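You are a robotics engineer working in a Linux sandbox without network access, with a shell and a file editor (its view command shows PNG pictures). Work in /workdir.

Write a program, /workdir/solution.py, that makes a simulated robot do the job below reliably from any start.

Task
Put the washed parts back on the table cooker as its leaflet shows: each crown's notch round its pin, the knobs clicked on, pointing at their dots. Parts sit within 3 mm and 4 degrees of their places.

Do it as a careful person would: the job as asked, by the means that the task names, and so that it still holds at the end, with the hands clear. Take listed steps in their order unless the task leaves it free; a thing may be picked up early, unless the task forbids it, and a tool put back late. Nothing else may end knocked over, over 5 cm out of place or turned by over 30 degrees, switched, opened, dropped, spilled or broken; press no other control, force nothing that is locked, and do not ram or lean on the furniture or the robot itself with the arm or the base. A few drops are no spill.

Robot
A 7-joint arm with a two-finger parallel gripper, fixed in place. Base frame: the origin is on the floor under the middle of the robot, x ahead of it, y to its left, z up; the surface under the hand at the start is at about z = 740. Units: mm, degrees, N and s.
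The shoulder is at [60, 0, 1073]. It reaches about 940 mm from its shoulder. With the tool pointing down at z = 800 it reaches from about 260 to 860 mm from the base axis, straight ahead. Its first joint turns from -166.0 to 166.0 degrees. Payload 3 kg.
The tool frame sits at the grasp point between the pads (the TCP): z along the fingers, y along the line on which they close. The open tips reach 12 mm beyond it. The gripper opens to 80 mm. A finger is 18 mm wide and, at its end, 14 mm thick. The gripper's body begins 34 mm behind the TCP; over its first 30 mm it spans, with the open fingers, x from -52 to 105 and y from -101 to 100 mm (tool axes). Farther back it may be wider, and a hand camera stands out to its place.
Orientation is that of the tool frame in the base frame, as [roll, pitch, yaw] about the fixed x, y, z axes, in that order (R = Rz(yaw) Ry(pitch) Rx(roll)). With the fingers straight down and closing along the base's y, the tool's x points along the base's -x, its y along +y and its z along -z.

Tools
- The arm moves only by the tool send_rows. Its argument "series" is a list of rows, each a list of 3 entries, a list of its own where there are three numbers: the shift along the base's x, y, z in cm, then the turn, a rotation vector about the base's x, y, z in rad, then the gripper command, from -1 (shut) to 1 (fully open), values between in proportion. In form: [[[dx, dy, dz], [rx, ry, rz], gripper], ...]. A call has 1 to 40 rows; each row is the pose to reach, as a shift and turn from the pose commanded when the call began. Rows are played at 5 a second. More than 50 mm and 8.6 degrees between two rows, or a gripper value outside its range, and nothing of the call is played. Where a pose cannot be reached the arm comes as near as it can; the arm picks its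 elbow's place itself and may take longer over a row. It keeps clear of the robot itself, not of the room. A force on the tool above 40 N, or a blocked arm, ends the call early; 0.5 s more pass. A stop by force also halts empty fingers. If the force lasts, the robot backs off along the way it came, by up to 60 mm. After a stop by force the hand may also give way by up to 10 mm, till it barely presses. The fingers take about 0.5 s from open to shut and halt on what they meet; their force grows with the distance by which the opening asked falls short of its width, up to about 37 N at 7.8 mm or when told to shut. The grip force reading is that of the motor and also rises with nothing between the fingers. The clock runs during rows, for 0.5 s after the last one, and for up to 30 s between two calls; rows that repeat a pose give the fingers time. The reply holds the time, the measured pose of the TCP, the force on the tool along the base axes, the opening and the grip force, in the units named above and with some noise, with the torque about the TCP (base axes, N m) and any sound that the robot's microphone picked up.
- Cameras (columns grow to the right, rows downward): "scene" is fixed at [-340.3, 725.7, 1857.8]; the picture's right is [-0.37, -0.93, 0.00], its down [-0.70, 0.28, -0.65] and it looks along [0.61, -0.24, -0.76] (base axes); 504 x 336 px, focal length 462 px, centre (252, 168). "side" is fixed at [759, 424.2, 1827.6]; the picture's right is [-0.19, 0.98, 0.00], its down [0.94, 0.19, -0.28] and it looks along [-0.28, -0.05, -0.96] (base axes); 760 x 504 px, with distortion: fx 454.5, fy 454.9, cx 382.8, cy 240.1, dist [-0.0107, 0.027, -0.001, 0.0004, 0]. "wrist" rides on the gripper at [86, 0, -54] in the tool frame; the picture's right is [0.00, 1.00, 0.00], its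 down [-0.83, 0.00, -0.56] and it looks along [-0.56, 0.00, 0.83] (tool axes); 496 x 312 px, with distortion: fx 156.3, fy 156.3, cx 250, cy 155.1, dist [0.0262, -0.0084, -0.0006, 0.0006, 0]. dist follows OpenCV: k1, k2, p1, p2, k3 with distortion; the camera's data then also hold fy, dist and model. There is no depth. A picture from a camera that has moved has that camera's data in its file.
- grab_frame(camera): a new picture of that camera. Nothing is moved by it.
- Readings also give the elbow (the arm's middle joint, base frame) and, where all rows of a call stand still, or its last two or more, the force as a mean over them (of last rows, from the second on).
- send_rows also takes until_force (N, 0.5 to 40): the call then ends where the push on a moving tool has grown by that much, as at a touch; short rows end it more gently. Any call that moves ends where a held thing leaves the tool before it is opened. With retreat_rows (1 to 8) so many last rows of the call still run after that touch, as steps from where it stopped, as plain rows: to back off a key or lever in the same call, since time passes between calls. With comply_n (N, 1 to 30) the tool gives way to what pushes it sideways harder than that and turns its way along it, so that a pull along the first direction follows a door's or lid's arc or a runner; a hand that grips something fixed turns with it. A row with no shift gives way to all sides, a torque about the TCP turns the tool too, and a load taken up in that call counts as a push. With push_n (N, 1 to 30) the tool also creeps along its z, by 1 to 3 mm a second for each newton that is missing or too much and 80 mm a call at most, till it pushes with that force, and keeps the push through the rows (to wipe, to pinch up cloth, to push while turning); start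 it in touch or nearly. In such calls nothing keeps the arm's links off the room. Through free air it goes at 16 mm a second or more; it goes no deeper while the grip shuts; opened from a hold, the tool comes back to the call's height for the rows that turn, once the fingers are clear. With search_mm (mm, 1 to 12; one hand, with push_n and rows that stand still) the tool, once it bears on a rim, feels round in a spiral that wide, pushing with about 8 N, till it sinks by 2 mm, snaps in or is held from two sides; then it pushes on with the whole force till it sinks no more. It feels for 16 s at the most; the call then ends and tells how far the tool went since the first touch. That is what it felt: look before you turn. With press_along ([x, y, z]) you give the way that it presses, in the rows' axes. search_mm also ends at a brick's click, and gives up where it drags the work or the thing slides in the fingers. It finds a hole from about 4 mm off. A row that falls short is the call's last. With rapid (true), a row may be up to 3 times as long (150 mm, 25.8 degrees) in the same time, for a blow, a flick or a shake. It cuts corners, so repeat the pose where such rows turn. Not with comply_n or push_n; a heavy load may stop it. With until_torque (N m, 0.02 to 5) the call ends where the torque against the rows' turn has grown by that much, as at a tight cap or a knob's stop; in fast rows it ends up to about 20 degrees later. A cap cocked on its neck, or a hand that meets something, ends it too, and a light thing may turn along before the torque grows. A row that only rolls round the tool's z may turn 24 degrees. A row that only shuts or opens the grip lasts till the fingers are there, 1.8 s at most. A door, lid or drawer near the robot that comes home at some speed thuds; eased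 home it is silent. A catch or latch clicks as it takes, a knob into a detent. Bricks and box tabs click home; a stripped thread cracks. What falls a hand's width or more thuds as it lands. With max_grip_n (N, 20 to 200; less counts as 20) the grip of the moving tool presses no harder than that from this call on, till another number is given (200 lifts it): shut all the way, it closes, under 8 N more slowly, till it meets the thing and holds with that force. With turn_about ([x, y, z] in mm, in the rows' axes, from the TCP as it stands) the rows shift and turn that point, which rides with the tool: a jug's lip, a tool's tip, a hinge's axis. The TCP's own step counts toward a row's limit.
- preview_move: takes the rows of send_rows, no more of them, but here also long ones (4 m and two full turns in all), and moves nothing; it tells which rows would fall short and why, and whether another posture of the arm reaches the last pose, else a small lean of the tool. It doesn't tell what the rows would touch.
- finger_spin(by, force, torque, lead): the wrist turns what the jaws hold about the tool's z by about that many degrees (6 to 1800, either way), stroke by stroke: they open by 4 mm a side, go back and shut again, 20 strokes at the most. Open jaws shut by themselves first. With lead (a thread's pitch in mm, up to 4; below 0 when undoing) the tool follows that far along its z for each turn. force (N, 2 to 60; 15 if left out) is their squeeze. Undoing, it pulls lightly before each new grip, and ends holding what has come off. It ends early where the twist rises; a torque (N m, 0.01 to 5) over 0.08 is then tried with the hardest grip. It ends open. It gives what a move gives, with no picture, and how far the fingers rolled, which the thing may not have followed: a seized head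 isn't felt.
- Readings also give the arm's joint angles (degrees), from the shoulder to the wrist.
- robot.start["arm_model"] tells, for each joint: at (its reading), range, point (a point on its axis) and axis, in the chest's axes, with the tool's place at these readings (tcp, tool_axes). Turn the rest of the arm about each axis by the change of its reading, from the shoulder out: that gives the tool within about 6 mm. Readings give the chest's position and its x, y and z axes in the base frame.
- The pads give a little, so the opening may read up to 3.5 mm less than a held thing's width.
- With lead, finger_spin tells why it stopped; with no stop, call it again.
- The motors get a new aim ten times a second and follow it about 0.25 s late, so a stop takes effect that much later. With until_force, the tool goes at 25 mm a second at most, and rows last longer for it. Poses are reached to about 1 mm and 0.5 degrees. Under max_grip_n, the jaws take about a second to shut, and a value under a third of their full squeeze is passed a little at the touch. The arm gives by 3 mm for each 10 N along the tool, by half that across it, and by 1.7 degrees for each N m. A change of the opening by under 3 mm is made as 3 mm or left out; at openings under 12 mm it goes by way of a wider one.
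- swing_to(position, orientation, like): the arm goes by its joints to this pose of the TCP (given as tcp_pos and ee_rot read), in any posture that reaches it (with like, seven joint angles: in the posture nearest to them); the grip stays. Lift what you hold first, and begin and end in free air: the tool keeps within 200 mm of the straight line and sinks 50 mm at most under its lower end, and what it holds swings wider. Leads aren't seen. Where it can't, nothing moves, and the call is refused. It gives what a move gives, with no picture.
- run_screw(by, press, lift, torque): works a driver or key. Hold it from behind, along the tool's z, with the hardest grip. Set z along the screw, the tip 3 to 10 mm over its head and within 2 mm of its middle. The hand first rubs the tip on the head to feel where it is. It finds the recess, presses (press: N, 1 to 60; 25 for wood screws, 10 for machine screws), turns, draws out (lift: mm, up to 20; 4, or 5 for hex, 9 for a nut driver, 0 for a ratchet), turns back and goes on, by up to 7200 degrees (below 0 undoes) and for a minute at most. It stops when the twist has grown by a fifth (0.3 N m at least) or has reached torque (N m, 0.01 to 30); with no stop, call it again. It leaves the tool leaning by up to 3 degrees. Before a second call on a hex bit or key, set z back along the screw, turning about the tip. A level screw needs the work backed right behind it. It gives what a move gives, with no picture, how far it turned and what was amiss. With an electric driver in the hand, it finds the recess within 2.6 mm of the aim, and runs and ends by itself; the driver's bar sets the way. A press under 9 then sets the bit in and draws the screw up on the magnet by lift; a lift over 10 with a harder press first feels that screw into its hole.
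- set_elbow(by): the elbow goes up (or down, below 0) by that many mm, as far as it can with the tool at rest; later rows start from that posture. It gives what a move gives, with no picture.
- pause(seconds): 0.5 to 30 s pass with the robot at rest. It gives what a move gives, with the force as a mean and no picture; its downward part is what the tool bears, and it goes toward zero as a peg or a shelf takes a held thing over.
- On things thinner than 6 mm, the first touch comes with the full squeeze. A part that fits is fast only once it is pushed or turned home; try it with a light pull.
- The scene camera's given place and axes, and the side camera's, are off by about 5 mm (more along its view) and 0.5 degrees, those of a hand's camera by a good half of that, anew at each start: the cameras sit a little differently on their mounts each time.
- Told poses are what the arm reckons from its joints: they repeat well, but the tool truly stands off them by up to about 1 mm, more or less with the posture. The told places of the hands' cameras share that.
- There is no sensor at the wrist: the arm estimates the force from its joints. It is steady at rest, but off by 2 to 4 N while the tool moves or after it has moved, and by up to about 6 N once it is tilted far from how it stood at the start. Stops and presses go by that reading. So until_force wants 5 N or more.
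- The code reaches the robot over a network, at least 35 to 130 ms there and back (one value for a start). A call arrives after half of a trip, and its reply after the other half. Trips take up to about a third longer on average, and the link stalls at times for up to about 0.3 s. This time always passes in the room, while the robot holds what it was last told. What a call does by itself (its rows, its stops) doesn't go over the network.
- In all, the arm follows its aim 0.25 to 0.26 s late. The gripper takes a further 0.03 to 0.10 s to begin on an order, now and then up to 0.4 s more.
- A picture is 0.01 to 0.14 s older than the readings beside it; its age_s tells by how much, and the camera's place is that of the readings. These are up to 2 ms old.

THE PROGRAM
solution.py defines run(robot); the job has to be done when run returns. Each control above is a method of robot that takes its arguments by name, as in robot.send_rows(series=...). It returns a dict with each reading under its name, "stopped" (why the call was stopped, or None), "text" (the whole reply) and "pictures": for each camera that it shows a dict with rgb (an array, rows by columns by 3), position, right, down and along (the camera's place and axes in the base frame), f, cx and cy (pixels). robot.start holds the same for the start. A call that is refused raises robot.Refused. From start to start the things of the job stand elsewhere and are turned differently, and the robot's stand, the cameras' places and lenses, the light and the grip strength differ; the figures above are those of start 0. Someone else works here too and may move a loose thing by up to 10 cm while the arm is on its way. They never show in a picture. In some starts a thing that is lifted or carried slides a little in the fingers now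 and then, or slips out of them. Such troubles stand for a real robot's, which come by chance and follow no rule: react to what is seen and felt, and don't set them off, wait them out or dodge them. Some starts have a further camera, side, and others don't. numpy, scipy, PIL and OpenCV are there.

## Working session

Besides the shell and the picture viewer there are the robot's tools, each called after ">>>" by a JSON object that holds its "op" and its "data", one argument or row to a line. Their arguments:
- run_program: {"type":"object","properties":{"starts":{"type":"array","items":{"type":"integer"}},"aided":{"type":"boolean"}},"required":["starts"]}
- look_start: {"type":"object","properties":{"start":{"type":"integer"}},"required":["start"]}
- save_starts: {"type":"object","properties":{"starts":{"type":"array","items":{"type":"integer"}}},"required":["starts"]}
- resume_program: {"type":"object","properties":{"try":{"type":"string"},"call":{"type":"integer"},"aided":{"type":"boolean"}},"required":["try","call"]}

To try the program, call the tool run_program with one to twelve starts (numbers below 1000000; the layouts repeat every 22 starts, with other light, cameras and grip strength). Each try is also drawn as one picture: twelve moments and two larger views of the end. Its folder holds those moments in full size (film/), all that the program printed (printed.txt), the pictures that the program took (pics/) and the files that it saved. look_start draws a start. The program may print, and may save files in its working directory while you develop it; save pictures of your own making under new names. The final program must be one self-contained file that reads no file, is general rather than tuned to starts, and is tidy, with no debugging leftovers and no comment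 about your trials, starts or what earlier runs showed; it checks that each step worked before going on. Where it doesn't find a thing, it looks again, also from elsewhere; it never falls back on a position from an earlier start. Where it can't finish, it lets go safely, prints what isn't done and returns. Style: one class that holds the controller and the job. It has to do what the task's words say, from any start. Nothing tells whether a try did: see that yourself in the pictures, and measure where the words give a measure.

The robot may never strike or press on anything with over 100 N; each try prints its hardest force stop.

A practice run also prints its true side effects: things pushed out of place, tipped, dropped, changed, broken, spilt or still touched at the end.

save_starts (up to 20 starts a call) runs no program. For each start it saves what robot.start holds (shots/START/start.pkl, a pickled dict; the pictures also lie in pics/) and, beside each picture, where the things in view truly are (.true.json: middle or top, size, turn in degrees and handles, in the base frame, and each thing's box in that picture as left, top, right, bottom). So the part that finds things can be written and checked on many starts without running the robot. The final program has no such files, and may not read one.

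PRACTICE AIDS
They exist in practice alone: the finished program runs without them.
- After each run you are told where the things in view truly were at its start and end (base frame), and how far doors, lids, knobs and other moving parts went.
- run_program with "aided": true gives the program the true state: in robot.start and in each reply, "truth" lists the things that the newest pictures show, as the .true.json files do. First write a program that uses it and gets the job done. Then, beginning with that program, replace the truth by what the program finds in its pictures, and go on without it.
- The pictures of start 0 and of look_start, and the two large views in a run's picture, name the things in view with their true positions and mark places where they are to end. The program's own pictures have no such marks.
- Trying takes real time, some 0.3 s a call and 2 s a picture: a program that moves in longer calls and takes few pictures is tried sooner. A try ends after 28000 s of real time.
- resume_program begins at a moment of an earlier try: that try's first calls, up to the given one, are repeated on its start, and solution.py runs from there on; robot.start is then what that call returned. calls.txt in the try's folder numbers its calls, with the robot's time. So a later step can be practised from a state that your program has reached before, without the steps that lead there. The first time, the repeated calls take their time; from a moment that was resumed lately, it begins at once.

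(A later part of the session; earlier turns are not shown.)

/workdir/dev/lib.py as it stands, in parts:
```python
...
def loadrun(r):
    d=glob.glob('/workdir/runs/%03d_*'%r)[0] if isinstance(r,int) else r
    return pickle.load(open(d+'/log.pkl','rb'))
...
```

```bash
cd /workdir; cat dev/build.sh dev/hooks.py dev/x_blind.py dev/lib.py dev/show.py dev/lay.py
```

```text
#!/bin/bash
cd /workdir; cat src/a_core.py src/b_shapes.py src/c_job.py > dev/sol.py
if [ "$1" = final ]; then cp dev/sol.py solution.py; else cat dev/sol.py dev/hooks.py $1 > solution.py; fi
python3 -c "import solution" && wc -l solution.py


# ---- development hooks
import pickle,time,traceback
np.set_printoptions(suppress=True,precision=2,linewidth=200)
class Dev(CookerJob):
    def __init__(s,r):
        super().__init__(r);s.log=[];s.fits=[];s.f=open('trace.txt','w');s.name='';s.t0=time.process_time()
    def say(s,*a): print('%5.0f'%s.reading['time_s'],*a,file=s.f,flush=True)
    def play(s,poses,**o):
        r=super().play(poses,**o);d=s.reading
        if r or o or d.get('heard'): s.say('  play',o,len(poses),'z %.1f want %.1f'%(s.tool[2,3],poses[-1][2,3]),'F',d['force'],'gap',d['finger_gap'],d.get('heard') or '',(r or '')[:150])
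        return r
    def grip(s,o):
        r=super().grip(o);s.say('  grip',o,r,s.reading['grip_force']);return r
    def look(s):
        g=s.robot.grab_frame;keep={}
        class R:
            def grab_frame(_,**k): keep['o']=g(**k);return keep['o']
        r=s.robot;s.robot=R()
        try: v=super().look()
        finally: s.robot=r
        c=dict(keep['o']['pictures']['wrist']);v.n=len(s.log)
        c.update(truth=keep['o'].get('truth'),gap=s.reading['finger_gap'],tcp=s.reading['tcp_pos'],rot=s.reading['ee_rot'],name=s.name,by=[f.name for f in traceback.extract_stack()[:-1] if f.name in CookerJob.__dict__],
                 cooker=s.cooker,mount=s.mount_error,poses=dict(s.poses),held=s.held and s.held.pose,t=s.reading['time_s'],q=s.reading['joint angles'])
        s.log.append(c);return v
    def fit(s,shape,pose,views,screens,spread):
        p,sc=super().fit(shape,pose,views,screens,spread);by=traceback.extract_stack()[-2].name
        s.fits.append(dict(kind=shape.kind,r=getattr(shape,'radius',0),pose=p,score=sc,views=[getattr(v,'n',-1) for v in views],by=by))
        if by!='examine': s.say('  fit',by,shape.kind,s.fits[-1]['views'],untwist(inverse(pose)@p),'%.2f'%sc)
        return p,sc
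    def examine(s,shape,pose,views,screens):
        p,sc=super().examine(shape,pose,views,screens)
        s.say('  examine',shape.kind,shape.radius,[getattr(v,'n',-1) for v in views],p[:3,3].round(1),'%.1f'%yaw_of(p),'%.2f'%sc);return p,sc
    def calibrate(s):
        super().calibrate();s.say('calib',untwist(s.mount_error),s.cooker[:3,3],'%.2f'%yaw_of(s.cooker))
        print('COOKER %.2f %.2f %.2f %.2f'%(*s.cooker[:3,3],yaw_of(s.cooker)))
    def plan(s,name):
        g,p=super().plan(name);pick=s.poses[name]@g.tool;put=s.cooker@p@g.tool;th=s.things(but=name)
        s.say(' plan head %.0f -> %.0f tilt %.0f z %.0f w %.0f cost %.1f strain %.1f %.1f out %.1f'%(s.heading(pick)-yaw_of(s.cooker),s.heading(put)-yaw_of(s.cooker),180-tilt_of(pick),g.tool[2,3],g.width,g.cost,s.strain(pick),s.strain(put),s.outreach(pick)),
          'clear',np.array([clearance(h,t,th) for t in(pick,put) for h in(HAND,fingers_shape(round(g.opening)))]).round(1))
        return g,p
    def misfit(s,name,pose):
        m=super().misfit(name,pose);s.say('  misfit',m);return m
    def fit_part(s,name,*a):
        s.name=name;s.say('==',name,'cpu %.0f'%(time.process_time()-s.t0))
        try: return super().fit_part(name,*a)
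        except RuntimeError as e: s.say('!!',e);raise
_notch=notch_of
def notch_of(*a):
    p,l=_notch(*a);DEV.say('  notch %.1f lead %.2f'%(yaw_of(p),l));return p,l
def run(robot):
    global DEV
    d=DEV=Dev(robot)
    try: d.run()
    finally:
        d.say('end cpu %.0f'%(time.process_time()-d.t0))
        pickle.dump(dict(log=d.log,fits=d.fits,cooker=d.cooker,mount=d.mount_error,poses=d.poses),open('log.pkl','wb'))
def _hold(s,view):
    h=s.held
    if abs(s.reading["finger_gap"]-h.grasp.width)>4: raise RuntimeError("it slipped from the fingers")
    s.fit(h.shape,view.tool@h.pose,[view],[],LOOSE)
def _place(s,name):
    sh,pl=STEPS[name];v=[s.look(),s.look_at(s.poses[name],110)]
    s.poses[name],sc=s.fit(sh,s.poses[name],v,s.things(but=name),LOOSE);s.misfit(name,s.poses[name]);s.poses[name]=s.cooker@pl
Dev.check_hold=_hold;Dev.check_place=_place
def _run(s):
    s.find_cooker();s.calibrate();s.survey()
    for name in STEPS:
        if not s.insist(name,s.fit_part,name,tries=2): s.poses.pop(name,None)
    s.travel(at_height(s.tool,s.safe_height+80))
Dev.run=_run
import sys,pickle,time,re,glob,os
exec(open('/workdir/dev/sol.py').read())
np.set_printoptions(suppress=True,precision=2,linewidth=200)
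def loadrun(r):
    d=glob.glob('/workdir/runs/%03d_*'%r)[0] if isinstance(r,int) else r
    return pickle.load(open(d+'/log.pkl','rb'))
def view_of(L,n):
    c=L['log'][n];v=make_view(c);v.tool=v.camera@inverse(CAMERA_MOUNT);v.camera=v.camera@L['mount'];v.n=n
    v.screens=[(fingers_shape(round(c['gap'])-1),v.tool),(PALM,v.tool)];return v
def gam(im,g=.8,p=99.5): return (np.clip(im/max(1,np.percentile(im,p)),0,1)**g*255).astype(np.uint8)
def grid(ims,n):
    h=max(i.shape[0] for i in ims); w=max(i.shape[1] for i in ims)
    ims=[np.pad(i if i.ndim==3 else np.dstack([i]*3),((0,h-i.shape[0]),(0,w-i.shape[1]),(0,0))) for i in ims]
    while len(ims)%n: ims.append(np.zeros_like(ims[0]))
    return np.vstack([np.hstack(ims[r:r+n]) for r in range(0,len(ims),n)])
def save(p,im): cv2.imwrite('/workdir/v/'+p,im[:,:,::-1] if im.ndim==3 else im)
def label(im,t):
    im=np.ascontiguousarray(im);cv2.putText(im,t,(3,14),0,.45,(0,0,0),3);cv2.putText(im,t,(3,14),0,.45,(255,255,0),1);return im
def overlay(shape,pose,v,screens=(),size=330,text='',pad=10,dots=True):
    px=project(v,pose,shape.wire);lo=px.min(0)-pad;hi=px.max(0)+pad;c=(lo+hi)/2;s=size/(hi-lo).max()
    M=np.array([[s,0,size/2-s*c[0]],[0,s,size/2-s*c[1]]])
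    im=gam(np.maximum(cv2.warpAffine(v.rgb,M,(size,size),flags=cv2.INTER_CUBIC),0))
    if dots:
        e=visible_edges(shape,pose,v,list(screens));off,w=edge_offsets(v,e,1.5);a=w*np.exp(-(off/.9)**2)
        for p,k in zip(e.pixels@M[:,:2].T+M[:,2],a): cv2.circle(im,tuple(np.round(p*4).astype(int)),4,(0,255,0) if k>.4 else(255,0,0),-1,cv2.LINE_AA,2)
    return label(im[::-1,::-1],text)
exec(open('/workdir/dev/lib.py').read())
# show.py run name [first last]: every fit of a part
L=loadrun('runs/'+sys.argv[1]);ims=[];lo,hi=(int(sys.argv[3]),int(sys.argv[4])) if len(sys.argv)>3 else(0,999)
shapes={(s.kind,s.radius):s for s,_ in STEPS.values()};seen={}
for f in L['fits']:
    n=f['views'][-1]
    if f['kind']==sys.argv[2] and lo<=n<=hi and (f['by']!='examine' or f['score']>.3): seen[(n,f['by'])]=f
for (n,by),f in seen.items():
    sh=COOKER if f['kind']=='cooker' else shapes[(f['kind'],f['r'])]
    ims.append(overlay(sh,f['pose'],view_of(L,n),text='%d %s %.2f'%(n,by,f['score']),size=300,pad=14))
save(sys.argv[5] if len(sys.argv)>5 else 'a.png',grid(ims[:30],6))
import json,glob,numpy as np
def truth(n):
    th={}
    for f in glob.glob(f'/workdir/shots/{n}/pics/*.true.json'):
        for t in json.load(open(f))['things']: th[(t['name'],tuple(t['centre']))]=t
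    return list(th.values())
if __name__=='__main__':
  for n in range(22):
    T=truth(n);c=[t for t in T if t['name']=='table cooker']
    if not c: print(n,'none');continue
    c=c[0];a=np.radians(c['yaw']);R=np.array([[np.cos(a),np.sin(a)],[-np.sin(a),np.cos(a)]])
    s='%2d base(%4d,%4d) '%(n,*(R@(np.array([60,0])-c['centre'][:2])-[0,14]))
    for t in sorted(T,key=lambda t:t['name']):
        if t is c: continue
        p=R@(np.array(t['centre'][:2])-c['centre'][:2])-[0,14]
        s+=' %s(%4d,%4d)'%(''.join(w[0] for w in t['name'].split()[:1])+t['name'].split()[-1][:2],*p)
    print(s)
```

```bash
cd /workdir; ls runs; cat runs/012_start0/trace.txt | cut -c1-200; ls runs/012_start0
```

```text
003_start19
004_start21
005_start21
006_start21
007_start21
008_start3
009_start0
010_start0
010_start3
011_start0
011_start12
011_start3
012_start0
012_start1
012_start2
012_start3
012_start4
012_start5
    6   fit <genexpr> cooker [0] [ 0.29 -0.9   0.03 -0.   -0.    1.37] 0.83
    6   fit <genexpr> cooker [0] [-0.35  0.74  0.17  0.   -0.    1.31] 0.29
   28 calib [ 0.27  2.35  1.38 -0.03 -0.14  0.22] [587.97 453.   802.16] -44.87
   37   examine support 73 [6] [827.6 249.4 740.2] -42.0 0.90
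   37   examine support 73 [8] [432.  748.  740.2] -36.5 0.87
   37   examine ring 50 [6] [707.9 129.5 740.2] -1.3 0.80
   37   examine crown 30 [8] [267.6 580.2 740.2] -33.4 0.52
   37   examine cap 30 [7] [481.1 239.9 740.2] -44.9 0.75
   37   examine crown 23 [7] [405.4 318.8 740.2] -41.5 0.46
   37   examine crown 23 [6] [708.  129.7 740.2] -32.9 0.17
   37   examine crown 23 [8] [268.5 579.6 740.2] -30.9 0.65
   37   examine cap 23 [6] [709.4 130.7 740.2] -44.9 0.43
   37   examine cap 23 [7] [260.9 432.5 740.2] -44.9 0.78
   37   examine knob 18 [7] [332.  409.9 740.2] -163.4 0.79
   37   examine knob 18 [7] [332.9 409.8 740.2] -159.1 0.62
   37   examine knob 18 [7] [567.5 189.4 740.2] -159.7 0.72
   37 == large crown cpu 17
   51   examine crown 30 [9] [267.6 580.6 740.2] -31.6 0.49
   51   examine crown 30 [9] [167.8 699.6 740.2] -32.4 0.16
   51   examine crown 30 [9] [256.7 806.6 740.2] -35.8 0.16
   57   play {'until_force': 10} 12 z 832.2 want 832.2 F [-0.3, 1.4, 1.5] gap 79.9  
   57   examine crown 30 [10] [268.2 580.2 740.2] -32.1 0.50
   57   notch -44.1 lead 1.32
   57  plan head 136 -> 135 tilt 0 z 21 w 60 cost 0.8 strain 0.0 0.0 out 0.2 clear [25.  15.2 25.   6.5]
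   65   play {'until_force': 10} 19 z 801.1 want 801.2 F [-1.5, 1.1, 0.9] gap 76.2  
   65   fit pick crown [11] [-0.97 -0.01  0.    0.    0.    0.69] 0.47
   67   play {'until_force': 10} 10 z 761.2 want 761.2 F [-0.5, 0.6, 2.1] gap 76.2  
   68   grip 0 58.8 37.3
   68   fit pick crown [12] [ 0.08 -0.25  0.   -0.    0.   -0.85] 0.51
   72   fit _hold crown [13] [ 0.08  0.16  0.27  0.33  0.19 -0.26] 0.53
   72   fit check_cooker cooker [13] [-0.04  0.35 -0.   -0.    0.    0.  ] 0.84
   76   play {'until_force': 8} 8 z 823.6 want 818.5 F [-0.2, 0.4, 2.0] gap 58.8  stopped in row 8: the force on the tool changed by as much as was asked; the commanded pose now lies on the row's line
   76   fit _hold crown [14] [-0.44  0.35  0.38  0.54  1.15  0.13] 0.61
   76   misfit [0.69 0.2  0.29 0.1 ]
   77   grip 73 72.8 0.0
   81   fit _place crown [15, 16] [-0.32 -0.81  1.05 -0.51  1.47  0.97] 0.54
   81   misfit [0.52 1.24 1.31 0.83]
   81 == small crown cpu 18
   84   examine crown 23 [17] [163.3 697.3 740.2] -10.4 0.17
   84   examine crown 23 [17] [227.8 762.  740.2] -14.7 0.15
   84   examine crown 23 [17] [110.7 626.5 740.2] -10.2 0.11
   95   examine support 73 [18] [827.9 249.3 740.2] -42.0 0.89
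   95   examine support 73 [20] [432.  747.9 740.2] -36.4 0.87
   95   examine ring 50 [18] [708.3 129.3 740.2] -0.9 0.79
   95   examine cap 30 [19] [480.9 239.5 740.2] -44.9 0.74
   95   examine crown 23 [19] [405.4 318.7 740.2] -39.4 0.46
   95   examine crown 23 [18] [707.4 131.3 740.2] -30.9 0.17
   95   examine crown 23 [19] [554.9 190.2 740.2] -30.3 0.18
   95   examine cap 23 [18] [709.7 130.5 740.2] -44.9 0.42
   95   examine cap 23 [19] [260.8 432.1 740.2] -44.9 0.77
   95   examine knob 18 [19] [331.9 409.5 740.2] -162.0 0.80
   95   examine knob 18 [19] [331.8 409.6 740.2] -165.0 0.61
   95   examine knob 18 [19] [567.3 189.  740.2] -159.4 0.72
  107   examine crown 23 [21] [405.1 318.5 740.2] -35.3 0.36
  112   play {'until_force': 10} 13 z 832.2 want 832.2 F [-0.1, 2.1, 2.4] gap 79.9  
  112   examine crown 23 [22] [405.7 318.3 740.2] -24.3 0.45
  112   notch -168.3 lead 0.71
  112  plan head 87 -> 210 tilt 0 z 21 w 46 cost 2.0 strain 0.0 0.0 out 0.0 clear [23.4 25.  25.   6.5]
  118   play {'until_force': 10} 19 z 801.2 want 801.2 F [-0.1, 1.6, 1.8] gap 61.9  
  118   fit pick crown [23] [-0.27 -0.43 -0.    0.   -0.   -0.06] 0.55
  121   play {'until_force': 10} 10 z 761.3 want 761.2 F [-0.9, 0.7, 1.4] gap 61.9  
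  123   grip 0 43.9 37.1
  123   fit pick crown [24] [-0.35 -0.27  0.    0.   -0.   -0.08] 0.63
  128   fit _hold crown [25] [ 0.53  0.39  0.23  0.21 -0.81 -0.41] 0.66
  128   fit check_cooker cooker [25] [ 0.02 -0.33  0.   -0.   -0.   -0.  ] 0.72
  131   play {'until_force': 8} 8 z 829.1 want 819.2 F [-0.3, 1.0, 0.4] gap 43.9  stopped in row 5: the force on the tool changed by as much as was asked; the commanded pose now lies on the row's line
  131   fit _hold crown [26] [ 0.78  0.38  0.31  0.18 -1.09 -0.17] 0.64
  131   misfit [0.76 4.71 0.22 0.33]
  132   fit _hold crown [27] [ 0.48  0.35  0.2   0.19 -0.83 -0.37] 0.65
  132   fit check_cooker cooker [27] [ 0.2  -0.43  0.   -0.   -0.   -0.01] 0.75
  135   play {'until_force': 8} 8 z 829.5 want 819.2 F [-1.3, 0.5, 0.8] gap 43.9  stopped in row 6: the force on the tool changed by as much as was asked; the commanded pose now lies on the row's line
  135   fit _hold crown [28] [ 0.81  0.39  0.48 -0.03 -0.82 -0.15] 0.64
  135   misfit [0.59 4.93 0.52 0.17]
  136   fit _hold crown [29] [ 0.48  0.27  0.32 -0.06 -0.56 -0.26] 0.65
  136   fit check_cooker cooker [29] [ 0.16 -0.26  0.   -0.   -0.   -0.02] 0.72
  140   play {'until_force': 8} 8 z 829.3 want 819.2 F [-0.9, 0.8, 2.5] gap 43.9  stopped in row 6: the force on the tool changed by as much as was asked; the commanded pose now lies on the row's line
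  140   fit _hold crown [30] [ 0.73  0.36  0.4   0.02 -0.8  -0.19] 0.64
  140   misfit [0.29 5.19 0.14 0.11]
  141   fit _hold crown [31] [ 0.53  0.3   0.35 -0.04 -0.61 -0.25] 0.65
  141   fit check_cooker cooker [31] [-0.   -0.49  0.   -0.   -0.   -0.  ] 0.77
  144   play {'until_force': 8} 8 z 830.2 want 819.2 F [-2.6, -0.1, 1.6] gap 43.9  stopped in row 6: the force on the tool changed by as much as was asked; the commanded pose now lies on the row's lin
  144   fit _hold crown [32] [ 0.71  0.29  0.41 -0.13 -0.75 -0.1 ] 0.63
  144   misfit [0.41 5.86 0.34 0.39]
  145 !! it wouldn't sit in its place
  152   play {'until_force': 8} 6 z 761.5 want 756.7 F [-0.2, 1.2, 3.1] gap 43.9  stopped in row 6: the force on the tool changed by as much as was asked; the commanded pose now lies on the row's line
  153   grip 59 58.8 0.1
  156   grip 72.8 72.8 0.1
  159   grip 80 79.9 0.2
  159 == small crown cpu 29
  160   examine crown 23 [33] [405.7 317.9 740.2] -168.2 0.37
  165   play {'until_force': 10} 12 z 832.2 want 832.2 F [-0.9, 1.0, 1.9] gap 79.9  
  165   examine crown 23 [34] [406.  318.  740.2] -168.9 0.51
  165   notch -168.9 lead 0.89
  165  plan head 86 -> 210 tilt 0 z 21 w 46 cost 2.0 strain 0.0 0.0 out 0.0 clear [23.2 25.  25.   6.5]
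  171   play {'until_force': 10} 19 z 801.2 want 801.2 F [0.9, 1.0, 1.5] gap 61.9  
  171   fit pick crown [35] [-0.23 -0.24 -0.    0.   -0.   -0.07] 0.56
  174   play {'until_force': 10} 9 z 761.2 want 761.2 F [-0.3, 0.5, 1.9] gap 61.9  
  175   grip 0 43.9 37.0
  175   fit pick crown [36] [-0.44 -0.31  0.    0.   -0.   -0.04] 0.63
  181   fit _hold crown [37] [ 0.4   0.37  0.11  0.44 -0.7  -0.29] 0.66
  181   fit check_cooker cooker [37] [ 0.3  -0.53  0.   -0.   -0.   -0.03] 0.77
  183   play {'until_force': 8} 8 z 828.9 want 818.8 F [0.0, 0.8, 1.3] gap 43.9  stopped in row 5: the force on the tool changed by as much as was asked; the commanded pose now lies on the row's line,
  183   fit _hold crown [38] [ 0.72  0.49  0.2   0.56 -1.03 -0.2 ] 0.65
  183   misfit [0.48 5.15 0.24 0.04]
  185   fit _hold crown [39] [ 0.41  0.36  0.11  0.4  -0.71 -0.27] 0.65
  185   fit check_cooker cooker [39] [-0.09 -0.28  0.   -0.   -0.   -0.01] 0.75
  188   play {'until_force': 8} 8 z 829.6 want 818.8 F [-1.4, 0.3, 2.0] gap 43.9  stopped in row 6: the force on the tool changed by as much as was asked; the commanded pose now lies on the row's line
  188   fit _hold crown [40] [ 0.66  0.51  0.2   0.58 -0.93 -0.26] 0.65
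  188   misfit [0.13 5.77 0.36 0.03]
  189   fit _hold crown [41] [ 0.45  0.42  0.14  0.49 -0.73 -0.31] 0.66
  189   fit check_cooker cooker [41] [ 0.13 -0.48  0.   -0.   -0.   -0.  ] 0.78
  192   play {'until_force': 8} 8 z 828.4 want 818.8 F [-1.0, 0.6, 1.4] gap 43.9  stopped in row 6: the force on the tool changed by as much as was asked; the commanded pose now lies on the row's line
  192   fit _hold crown [42] [ 0.68  0.5   0.19  0.6  -1.01 -0.22] 0.65
  192   misfit [0.6  4.8  0.23 0.01]
  193   fit _hold crown [43] [ 0.37  0.31  0.07  0.41 -0.73 -0.23] 0.65
  193   fit check_cooker cooker [43] [ 0.39 -0.5   0.   -0.   -0.    0.  ] 0.76
  196   play {'until_force': 8} 8 z 829.1 want 818.8 F [-2.0, 0.8, 2.6] gap 43.9  stopped in row 6: the force on the tool changed by as much as was asked; the commanded pose now lies on the row's line
  196   fit _hold crown [44] [ 0.78  0.53  0.26  0.56 -1.03 -0.18] 0.64
  196   misfit [0.38 5.38 0.21 0.01]
  197 !! it wouldn't sit in its place
  204   play {'until_force': 8} 6 z 761.4 want 756.3 F [-0.8, 0.5, 2.8] gap 43.9  stopped in row 6: the force on the tool changed by as much as was asked; the commanded pose now lies on the row's line
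  206   grip 59 58.8 0.0
  208   grip 72.8 72.8 0.1
  211   grip 80 79.9 0.1
  211 == large cap cpu 30
  213   examine cap 30 [45] [480.8 240.3 740.2] -44.9 0.70
  213  plan head 90 -> 90 tilt 0 z 14 w 60 cost 0.0 strain 0.0 0.0 out 0.0 clear [24.2 23.3 25.   9.1]
  219   play {'until_force': 10} 20 z 793.6 want 793.7 F [-1.2, 1.8, 1.7] gap 75.8  
  219   fit pick cap [46] [-0.18 -0.37 -0.   -0.   -0.    0.  ] 0.70
  222   play {'until_force': 10} 10 z 753.6 want 753.7 F [-0.6, 1.4, 2.5] gap 75.8  
  223   grip 0 58.1 36.7
  223   fit pick cap [47] [-0.41  0.58  0.   -0.   -0.   -0.  ] 0.55
  228   fit _hold cap [48] [-0.02 -0.11  0.08 -0.3   0.08  0.  ] 0.53
  228   fit check_cooker cooker [48] [-0.09  0.25  0.   -0.    0.   -0.  ] 0.71
  231   play {'until_force': 8} 8 z 835.9 want 830.7 F [-1.0, 1.5, 1.3] gap 58.1  stopped in row 8: the force on the tool changed by as much as was asked; the commanded pose now lies on the row's line
  231   fit _hold cap [49] [-0.01 -0.34  0.13 -0.68 -0.01  0.  ] 0.70
  231   misfit [1.03 0.22 0.07 0.  ]
  232   grip 73 73.4 0.0
  235   fit _place cap [50, 51] [ 0.08 -0.36 -0.81 -2.11 -0.62 -0.  ] 0.51
  235   misfit [0.69 1.03 2.14 0.  ]
  235 == small cap cpu 31
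  238   examine cap 23 [52] [261.6 433.3 740.2] -44.9 0.70
  238  plan head 210 -> 210 tilt 0 z 14 w 46 cost 0.0 strain 0.0 0.0 out 0.0 clear [25.  25.  25.  15.7]
  247   play {'until_force': 10} 20 z 793.7 want 793.7 F [-0.2, 0.8, 2.2] gap 61.9  
  247   fit pick cap [53] [-0.38 -0.93 -0.    0.   -0.    0.01] 0.79
  249   play {'until_force': 10} 10 z 753.6 want 753.7 F [0.4, 0.7, 1.6] gap 61.9  
  251   grip 0 44.9 37.0
  251   fit pick cap [54] [-0.22  0.28 -0.    0.   -0.    0.  ] 0.79
  256   fit _hold cap [55] [-0.16 -0.1  -0.12  0.07 -0.41 -0.  ] 0.82
  256   fit check_cooker cooker [55] [ 0.24 -0.53  0.   -0.   -0.    0.02] 0.69
  259   play {'until_force': 8} 8 z 831.2 want 830.5 F [-0.1, 0.2, 4.8] gap 44.5  
  259   fit _hold cap [56] [ 0.48  0.3   1.3  -0.82  1.53  0.  ] 0.66
  259   misfit [0.86 2.56 0.1  0.  ]
  261   fit _hold cap [57] [-0.29 -0.23 -0.2  -0.38  0.34  0.  ] 0.80
  261   fit check_cooker cooker [57] [ 0.2  -0.47  0.   -0.   -0.    0.01] 0.68
  264   play {'until_force': 8} 8 z 831.1 want 830.5 F [-1.7, 0.1, 7.6] gap 44.5  
  264   fit _hold cap [58] [ 0.49  0.22  1.14 -0.91  1.55 -0.  ] 0.64
  264   misfit [0.73 2.81 0.05 0.  ]
  265   fit _hold cap [59] [-0.33 -0.21 -0.18 -0.63  0.63  0.  ] 0.80
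  265   fit check_cooker cooker [59] [ 0.21 -0.32 -0.   -0.    0.    0.  ] 0.69
  269   play {'until_force': 8} 8 z 831.0 want 830.5 F [-1.0, 1.0, 4.5] gap 44.5  
  269   fit _hold cap [60] [ 0.47  0.1   1.2  -1.68  1.91 -0.  ] 0.66
  269   misfit [0.39 2.85 0.38 0.  ]
  270   fit _hold cap [61] [-0.35 -0.21 -0.12 -0.77  1.33  0.  ] 0.81
  270   fit check_cooker cooker [61] [ 0.13 -0.52  0.   -0.   -0.    0.02] 0.69
  273   play {'until_force': 8} 8 z 831.1 want 830.5 F [-2.1, -1.4, 7.1] gap 44.5  
  273   fit _hold cap [62] [ 0.55  0.02  1.18 -2.06  1.97  0.  ] 0.66
  273   misfit [0.35 2.94 0.06 0.  ]
  275 !! it wouldn't sit in its place
  281   play {'until_force': 8} 6 z 753.6 want 748.5 F [-0.3, 0.4, 2.7] gap 44.5  stopped in row 6: the force on the tool changed by as much as was asked; the commanded pose now lies on the row's line
  283   grip 59 58.8 0.0
  285   grip 72.8 72.8 0.1
  288   grip 80 79.6 0.0
  288 == small cap cpu 31
  292   examine cap 23 [63] [261.4 433.9 740.2] -44.8 0.69
  292  plan head 75 -> 75 tilt 0 z 14 w 46 cost 0.0 strain 0.0 0.0 out 0.0 clear [25.  23.5 25.  15.7]
  299   play {'until_force': 10} 20 z 793.6 want 793.7 F [0.0, 0.4, 1.2] gap 61.5  
  299   fit pick cap [64] [-0.25 -0.2  -0.   -0.   -0.    0.  ] 0.74
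  302   play {'until_force': 10} 9 z 753.8 want 753.7 F [0.3, 0.9, 1.7] gap 61.5  
  303   grip 0 45.2 36.6
  303   fit pick cap [65] [-0.01  0.98  0.    0.    0.   -0.01] 0.61
  308   fit _hold cap [66] [-0.18 -0.57  0.67 -0.13  0.07 -0.  ] 0.63
  308   fit check_cooker cooker [66] [ 0.1  -0.04 -0.    0.    0.   -0.05] 0.74
  311   play {'until_force': 8} 8 z 831.0 want 830.6 F [-1.1, 0.1, 4.9] gap 45.2  
  311   fit _hold cap [67] [-0.14 -0.84  1.66  0.9  -0.59 -0.  ] 0.53
  311   misfit [0.18 3.17 0.06 0.  ]
  313   fit _hold cap [68] [-0.24 -0.66  0.67 -0.72  0.35 -0.  ] 0.65
  313   fit check_cooker cooker [68] [ 0.11  0.02 -0.    0.    0.   -0.07] 0.76
  316   play {'until_force': 8} 8 z 831.0 want 830.6 F [-1.0, 0.7, 5.4] gap 45.2  
  316   fit _hold cap [69] [-0.14 -1.26  2.29  0.64 -0.81 -0.  ] 0.51
  316   misfit [0.59 3.55 0.04 0.  ]
  318   fit _hold cap [70] [-0.19 -0.68  0.65 -1.5   0.35 -0.  ] 0.69
  318   fit check_cooker cooker [70] [ 0.08  0.08  0.    0.    0.   -0.06] 0.74
  321   play {'until_force': 8} 8 z 831.0 want 830.6 F [0.0, 0.2, 4.6] gap 45.2  
  321   fit _hold cap [71] [-0.31 -1.32  2.53  0.6  -0.3  -0.  ] 0.48
  321   misfit [0.43 3.81 0.08 0.  ]
  322   fit _hold cap [72] [-0.22 -0.74  0.66 -1.96  0.53 -0.  ] 0.69
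  322   fit check_cooker cooker [72] [ 0.06  0.09 -0.    0.    0.   -0.07] 0.75
  325   play {'until_force': 8} 8 z 830.9 want 830.6 F [-0.3, 0.5, 3.6] gap 45.2  
  325   fit _hold cap [73] [-0.22 -1.05  0.76 -3.66  0.67 -0.  ] 0.61
  325   misfit [0.46 4.3  0.07 0.  ]
  327 !! it wouldn't sit in its place
  334   play {'until_force': 8} 6 z 752.3 want 748.6 F [-0.1, 0.4, 1.7] gap 45.2  stopped in row 6: the force on the tool changed by as much as was asked; the commanded pose now lies on the row's line
  335   grip 59 59.2 0.0
  338   grip 73.2 73.1 0.0
  340   grip 80 79.9 0.1
  340 == left pan support cpu 32
  344   examine support 73 [74] [828.6 249.4 740.2] -41.9 0.93
  344  plan head 48 -> 45 tilt 10 z 47 w 6 cost 0.7 strain 0.0 0.0 out 0.0 clear [14.7 25.  25.   8.4]
  351   play {'until_force': 10} 13 z 827.2 want 827.4 F [-0.2, 1.5, 1.6] gap 30.3  
  351   fit pick support [75] [-0.25  0.   -0.    0.   -0.   -0.03] 0.84
  354   play {'until_force': 10} 9 z 787.5 want 787.4 F [-0.1, 0.7, 1.4] gap 30.3  
  355   grip 0 5.8 36.9
  355   fit pick support [76] [-0.25  0.09  0.    0.   -0.   -0.09] 0.82
  360   fit _hold support [77] [ 0.06  0.04  0.12  0.16 -0.09  0.17] 0.76
  360   fit check_cooker cooker [77] [ 0.25  0.19 -0.   -0.   -0.    0.04] 0.56
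  363   play {'until_force': 8} 8 z 849.7 want 844.7 F [0.8, 0.9, -2.1] gap 5.8  stopped in row 8: the force on the tool changed by as much as was asked; the commanded pose now lies on the row's line,
  363   fit _hold support [78] [ 0.13  0.02 -0.32  0.13 -0.06  0.35] 0.57
  363   misfit [0.87 0.41 0.09 0.24]
  365   grip 27 26.9 0.1
  369   fit _place support [79, 80] [-0.01 -0.21 -0.66  0.03 -0.01  0.21] 0.72
  369   misfit [0.61 0.27 0.   0.41]
  369 == right pan support cpu 34
  372   examine support 73 [81] [431.9 747.8 740.2] -36.3 0.88
  372  plan head 144 -> 135 tilt 10 z 47 w 6 cost 0.7 strain 2.0 0.0 out 0.0 clear [16.4 25.  25.  25. ]
  380   play {'until_force': 10} 13 z 827.3 want 827.4 F [0.1, 2.0, 1.1] gap 30.3  
  380   fit pick support [82] [-0.24  0.33  0.   -0.    0.   -0.08] 0.85
  382   play {'until_force': 10} 10 z 787.3 want 787.4 F [-1.9, 1.8, 1.7] gap 30.3  
  383   grip 0 5.8 36.9
  383   fit pick support [83] [ 0.07 -0.52  0.    0.    0.    0.  ] 0.81
  389   fit _hold support [84] [0.   0.05 0.25 0.03 0.23 0.06] 0.73
  389   fit check_cooker cooker [84] [-0.53 -0.09  0.   -0.   -0.   -0.09] 0.63
  392   play {'until_force': 8} 8 z 849.7 want 844.2 F [0.1, 0.8, -1.0] gap 5.8  stopped in row 8: the force on the tool changed by as much as was asked; the commanded pose now lies on the row's line,
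  392   fit _hold support [85] [-0.03 -0.04 -0.08 -0.1   0.2   0.08] 0.58
  392   misfit [0.37 0.54 0.1  0.15]
  394   grip 27 26.9 0.0
  398   fit _place support [86, 87] [ 0.07 -0.   -0.54 -0.13  0.08  0.01] 0.72
  398   misfit [0.41 0.02 0.   0.13]
  398 == coffee pot ring cpu 37
  402   examine ring 50 [88] [707.9 129.9 740.2] -0.9 0.67
  402  plan head 134 -> 90 tilt 0 z 17 w 27 cost 0.0 strain 0.0 0.0 out 0.2 clear [25.  25.  25.  12.5]
  410   play {'until_force': 10} 19 z 797.0 want 797.2 F [-0.4, 0.1, 1.3] gap 41.8  
  410   fit pick ring [89] [-0.17  0.24 -0.   -0.    0.    0.26] 0.73
  413   play {'until_force': 10} 10 z 757.1 want 757.2 F [0.2, 0.7, 2.0] gap 41.8  
  414   grip 0 27.9 36.9
  414   fit pick ring [90] [-1.06 -0.08 -0.   -0.    0.   -0.19] 0.74
  419   fit _hold ring [91] [ 0.06 -0.07 -0.02  0.05  0.13 -0.16] 0.76
  419   fit check_cooker cooker [91] [-0.01 -0.06  0.   -0.    0.    0.06] 0.60
  422   play {'until_force': 8} 8 z 856.3 want 851.8 F [-0.2, 2.2, 1.6] gap 27.9  stopped in row 8: the force on the tool changed by as much as was asked; the commanded pose now lies on the row's line
  422   fit _hold ring [92] [ 0.04 -0.13 -0.01 -0.19 -0.05 -0.34] 0.71
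  422   misfit [0.6  0.37 0.15 0.17]
  423   grip 39 38.8 0.0
  426   fit _place ring [93, 94] [ 0.4  -0.26 -0.05 -0.15 -0.04 -0.04] 0.69
  426   misfit [0.61 0.42 0.   0.05]
  426 == left knob cpu 38
  430   examine knob 18 [95] [332.5 410.5 740.2] -162.1 0.88
  430  plan head 63 -> 180 tilt 0 z 27 w 33 cost 3.0 strain 0.0 0.0 out 3.1 clear [11.8 25.  17.6 11.7]
  437   play {'until_force': 10} 17 z 807.2 want 807.2 F [0.5, 1.0, 1.2] gap 51.0  
  437   fit pick knob [96] [-0.26 -0.17 -0.   -0.    0.    1.59] 0.87
  440   play {'until_force': 10} 10 z 767.2 want 767.2 F [-0.7, 1.0, 1.8] gap 51.0  
  441   grip 0 33.0 36.8
  441   fit pick knob [97] [ 0.11 -0.81  0.   -0.    0.   -0.08] 0.72
  446   fit _hold knob [98] [-0.54  0.1  -1.11 -0.68 -2.66  1.25] 0.82
  446   fit check_cooker cooker [98] [-0.68  0.21  0.   -0.   -0.    0.08] 0.54
  449   play {'until_force': 8} 10 z 839.9 want 823.8 F [0.3, 1.2, 0.5] gap 33.0  stopped in row 5: the force on the tool changed by as much as was asked; the commanded pose now lies on the row's line
  449   fit _hold knob [99] [-1.65  0.1  -0.27 -0.75  7.63 -2.45] 0.70
  449   misfit [ 0.52 11.3   0.17  0.35]
  451   fit _hold knob [100] [-0.59  0.16 -1.17 -0.45 -2.82  0.89] 0.82
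  451   fit check_cooker cooker [100] [-0.55  0.09  0.   -0.   -0.    0.09] 0.53
  454   play {'until_force': 8} 10 z 830.5 want 823.8 F [-1.6, 1.3, 3.3] gap 33.0  stopped in row 9: the force on the tool changed by as much as was asked; the commanded pose now lies on the row's lin
  456   play {'until_force': 25} 6 z 829.2 want 816.8 F [-2.0, -0.7, 1.7] gap 33.0 snap stopped in row 5: the force on the tool changed by as much as was asked; the commanded pose now lies on the row'
  456   fit _hold knob [101] [-1.78  0.12 -0.25 -0.64  7.86 -2.04] 0.72
  456   misfit [0.41 0.33 0.2  0.29]
  457   grip 48 47.9 0.0
  462   fit _place knob [102, 103] [ 0.16  0.08  0.01 -0.4   0.74  1.58] 0.80
  462   misfit [0.28 0.34 0.68 1.84]
  462 == right knob cpu 40
  465   examine knob 18 [104] [566.8 189.4 740.2] -162.2 0.84
  465  plan head 93 -> 210 tilt 10 z 15 w 36 cost 6.7 strain 0.0 0.0 out 6.4 clear [10.9 25.   6.7  1.3]
  473   play {'until_force': 10} 20 z 794.9 want 794.9 F [-0.2, 1.1, 1.9] gap 50.0  
  473   fit pick knob [105] [-0.46 -0.65  0.    0.   -0.   -1.08] 0.70
  475   play {'until_force': 10} 9 z 754.8 want 754.9 F [0.7, -0.2, 2.0] gap 50.0  
  476   grip 0 34.7 37.3
  476   fit pick knob [106] [ 0.72 -0.56 -0.   -0.    0.   -6.22] 0.32
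  476 !! it isn't where it was
  478   grip 48.7 49.0 0.1
  481   grip 80 79.9 0.1
  481 == right knob cpu 41
  483   examine knob 18 [107] [566.5 189.4 740.2] -162.9 0.83
  483  plan head 92 -> 210 tilt 10 z 15 w 36 cost 6.7 strain 0.0 0.0 out 6.3 clear [11.3 25.   6.7  1.3]
  491   play {'until_force': 10} 20 z 794.8 want 794.9 F [0.0, 1.5, 1.8] gap 49.6  
  491   fit pick knob [108] [-0.22 -0.64  0.    0.   -0.   -0.9 ] 0.71
  494   play {'until_force': 10} 10 z 754.9 want 754.9 F [-0.3, 2.8, 1.7] gap 49.6  
  495   grip 0 34.7 36.9
  495   fit pick knob [109] [ 0.56 -0.23 -0.   -0.    0.   -6.54] 0.35
  495 !! it isn't where it was
  496   grip 48.7 49.0 0.0
  499   grip 80 79.9 0.1
  501 end cpu 43
calls.txt
film
film.png
log.pkl
pics
printed.txt
solution.py
trace.txt
```

View /workdir/start0/pics/000_scene.png

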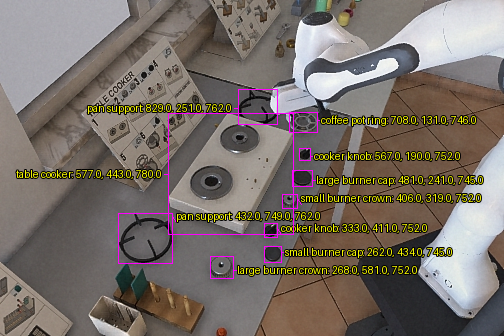

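```bash
cd /workdir; cat > dev/tr.py <<'E'
exec(open('/workdir/dev/lib.py').read())
L=loadrun('runs/'+sys.argv[1]);key=sys.argv[2]
for n in range(int(sys.argv[3]),int(sys.argv[4])+1):
    c=L['log'][n];T=c['truth'];T=T['things'] if isinstance(T,dict) else T
    print(n,c['name'],c['by'][-2:],c['tcp'],c['rot'],c['gap'],[{k:v for k,v in t.items() if k not in('box','name','size')} for t in T if key in t['name']])
E
python3 dev/tr.py 012_start0 'small burner crown' 21 33; python3 dev/show.py 012_start0 crown 21 30
```

```text
21 small crown ['locate', 'look_at'] [405.5, 318.8, 886.9] [179.8, -0.1, -137.3] 79.9 [{'centre': [406.0, 319.0, 752.0], 'yaw': -169.0, 'tilt': 0, 'foot_top_z': [740.0, 765.0]}]
22 small crown ['locate', 'look_down_on'] [459.0, 364.2, 832.4] [-179.8, 0.2, -140.1] 79.9 [{'centre': [406.0, 319.0, 752.0], 'yaw': -169.0, 'tilt': 0, 'foot_top_z': [740.0, 765.0]}]
23 small crown ['fit_part', 'pick'] [405.4, 319.0, 801.2] [-180.0, 0.0, -138.4] 61.9 [{'centre': [406.0, 319.0, 752.0], 'yaw': -169.0, 'tilt': 0, 'foot_top_z': [740.0, 765.0]}]
24 small crown ['fit_part', 'pick'] [405.5, 319.2, 761.4] [-180.0, 0.0, -138.4] 43.9 [{'centre': [406.0, 319.0, 752.0], 'yaw': -169.0, 'tilt': 0, 'foot_top_z': [740.0, 765.0]}]
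25 small crown ['fit_part', 'seat'] [659.2, 383.7, 847.7] [-179.7, 0.1, -15.0] 43.9 [{'centre': [660.0, 384.0, 839.0], 'yaw': -45.0, 'tilt': 0, 'foot_top_z': [826.0, 851.0]}]
26 small crown ['fit_part', 'seat'] [659.6, 383.3, 828.9] [179.8, 0.2, -14.5] 43.9 [{'centre': [660.0, 383.0, 820.0], 'yaw': -45.0, 'tilt': 0, 'foot_top_z': [807.0, 833.0]}]
27 small crown ['fit_part', 'seat'] [660.3, 382.8, 848.7] [-179.8, -0.4, -15.0] 43.9 [{'centre': [661.0, 383.0, 840.0], 'yaw': -45.0, 'tilt': 1, 'foot_top_z': [827.0, 853.0]}]
28 small crown ['fit_part', 'seat'] [659.3, 383.1, 829.2] [-179.8, -0.4, -15.0] 43.9 [{'centre': [660.0, 383.0, 820.0], 'yaw': -45.0, 'tilt': 0, 'foot_top_z': [808.0, 833.0]}]
29 small crown ['fit_part', 'seat'] [660.4, 383.1, 848.2] [179.9, 0.6, -14.9] 43.9 [{'centre': [661.0, 383.0, 839.0], 'yaw': -45.0, 'tilt': 1, 'foot_top_z': [826.0, 852.0]}]
30 small crown ['fit_part', 'seat'] [659.4, 383.3, 829.4] [179.9, 0.1, -14.9] 43.9 [{'centre': [660.0, 383.0, 821.0], 'yaw': -45.0, 'tilt': 0, 'foot_top_z': [808.0, 833.0]}]
31 small crown ['fit_part', 'seat'] [660.1, 382.4, 847.9] [179.9, 0.1, -14.9] 43.9 [{'centre': [660.0, 382.0, 839.0], 'yaw': -45.0, 'tilt': 0, 'foot_top_z': [826.0, 852.0]}]
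32 small crown ['fit_part', 'seat'] [660.3, 383.1, 830.1] [-179.7, 0.1, -14.4] 43.9 [{'centre': [661.0, 383.0, 821.0], 'yaw': -44.0, 'tilt': 0, 'foot_top_z': [809.0, 834.0]}]
33 small crown ['locate', 'look_at'] [406.3, 320.7, 887.6] [179.8, 0.0, -137.4] 79.9 [{'centre': [406.0, 319.0, 752.0], 'yaw': -169.0, 'tilt': 0, 'foot_top_z': [740.0, 765.0]}]
```

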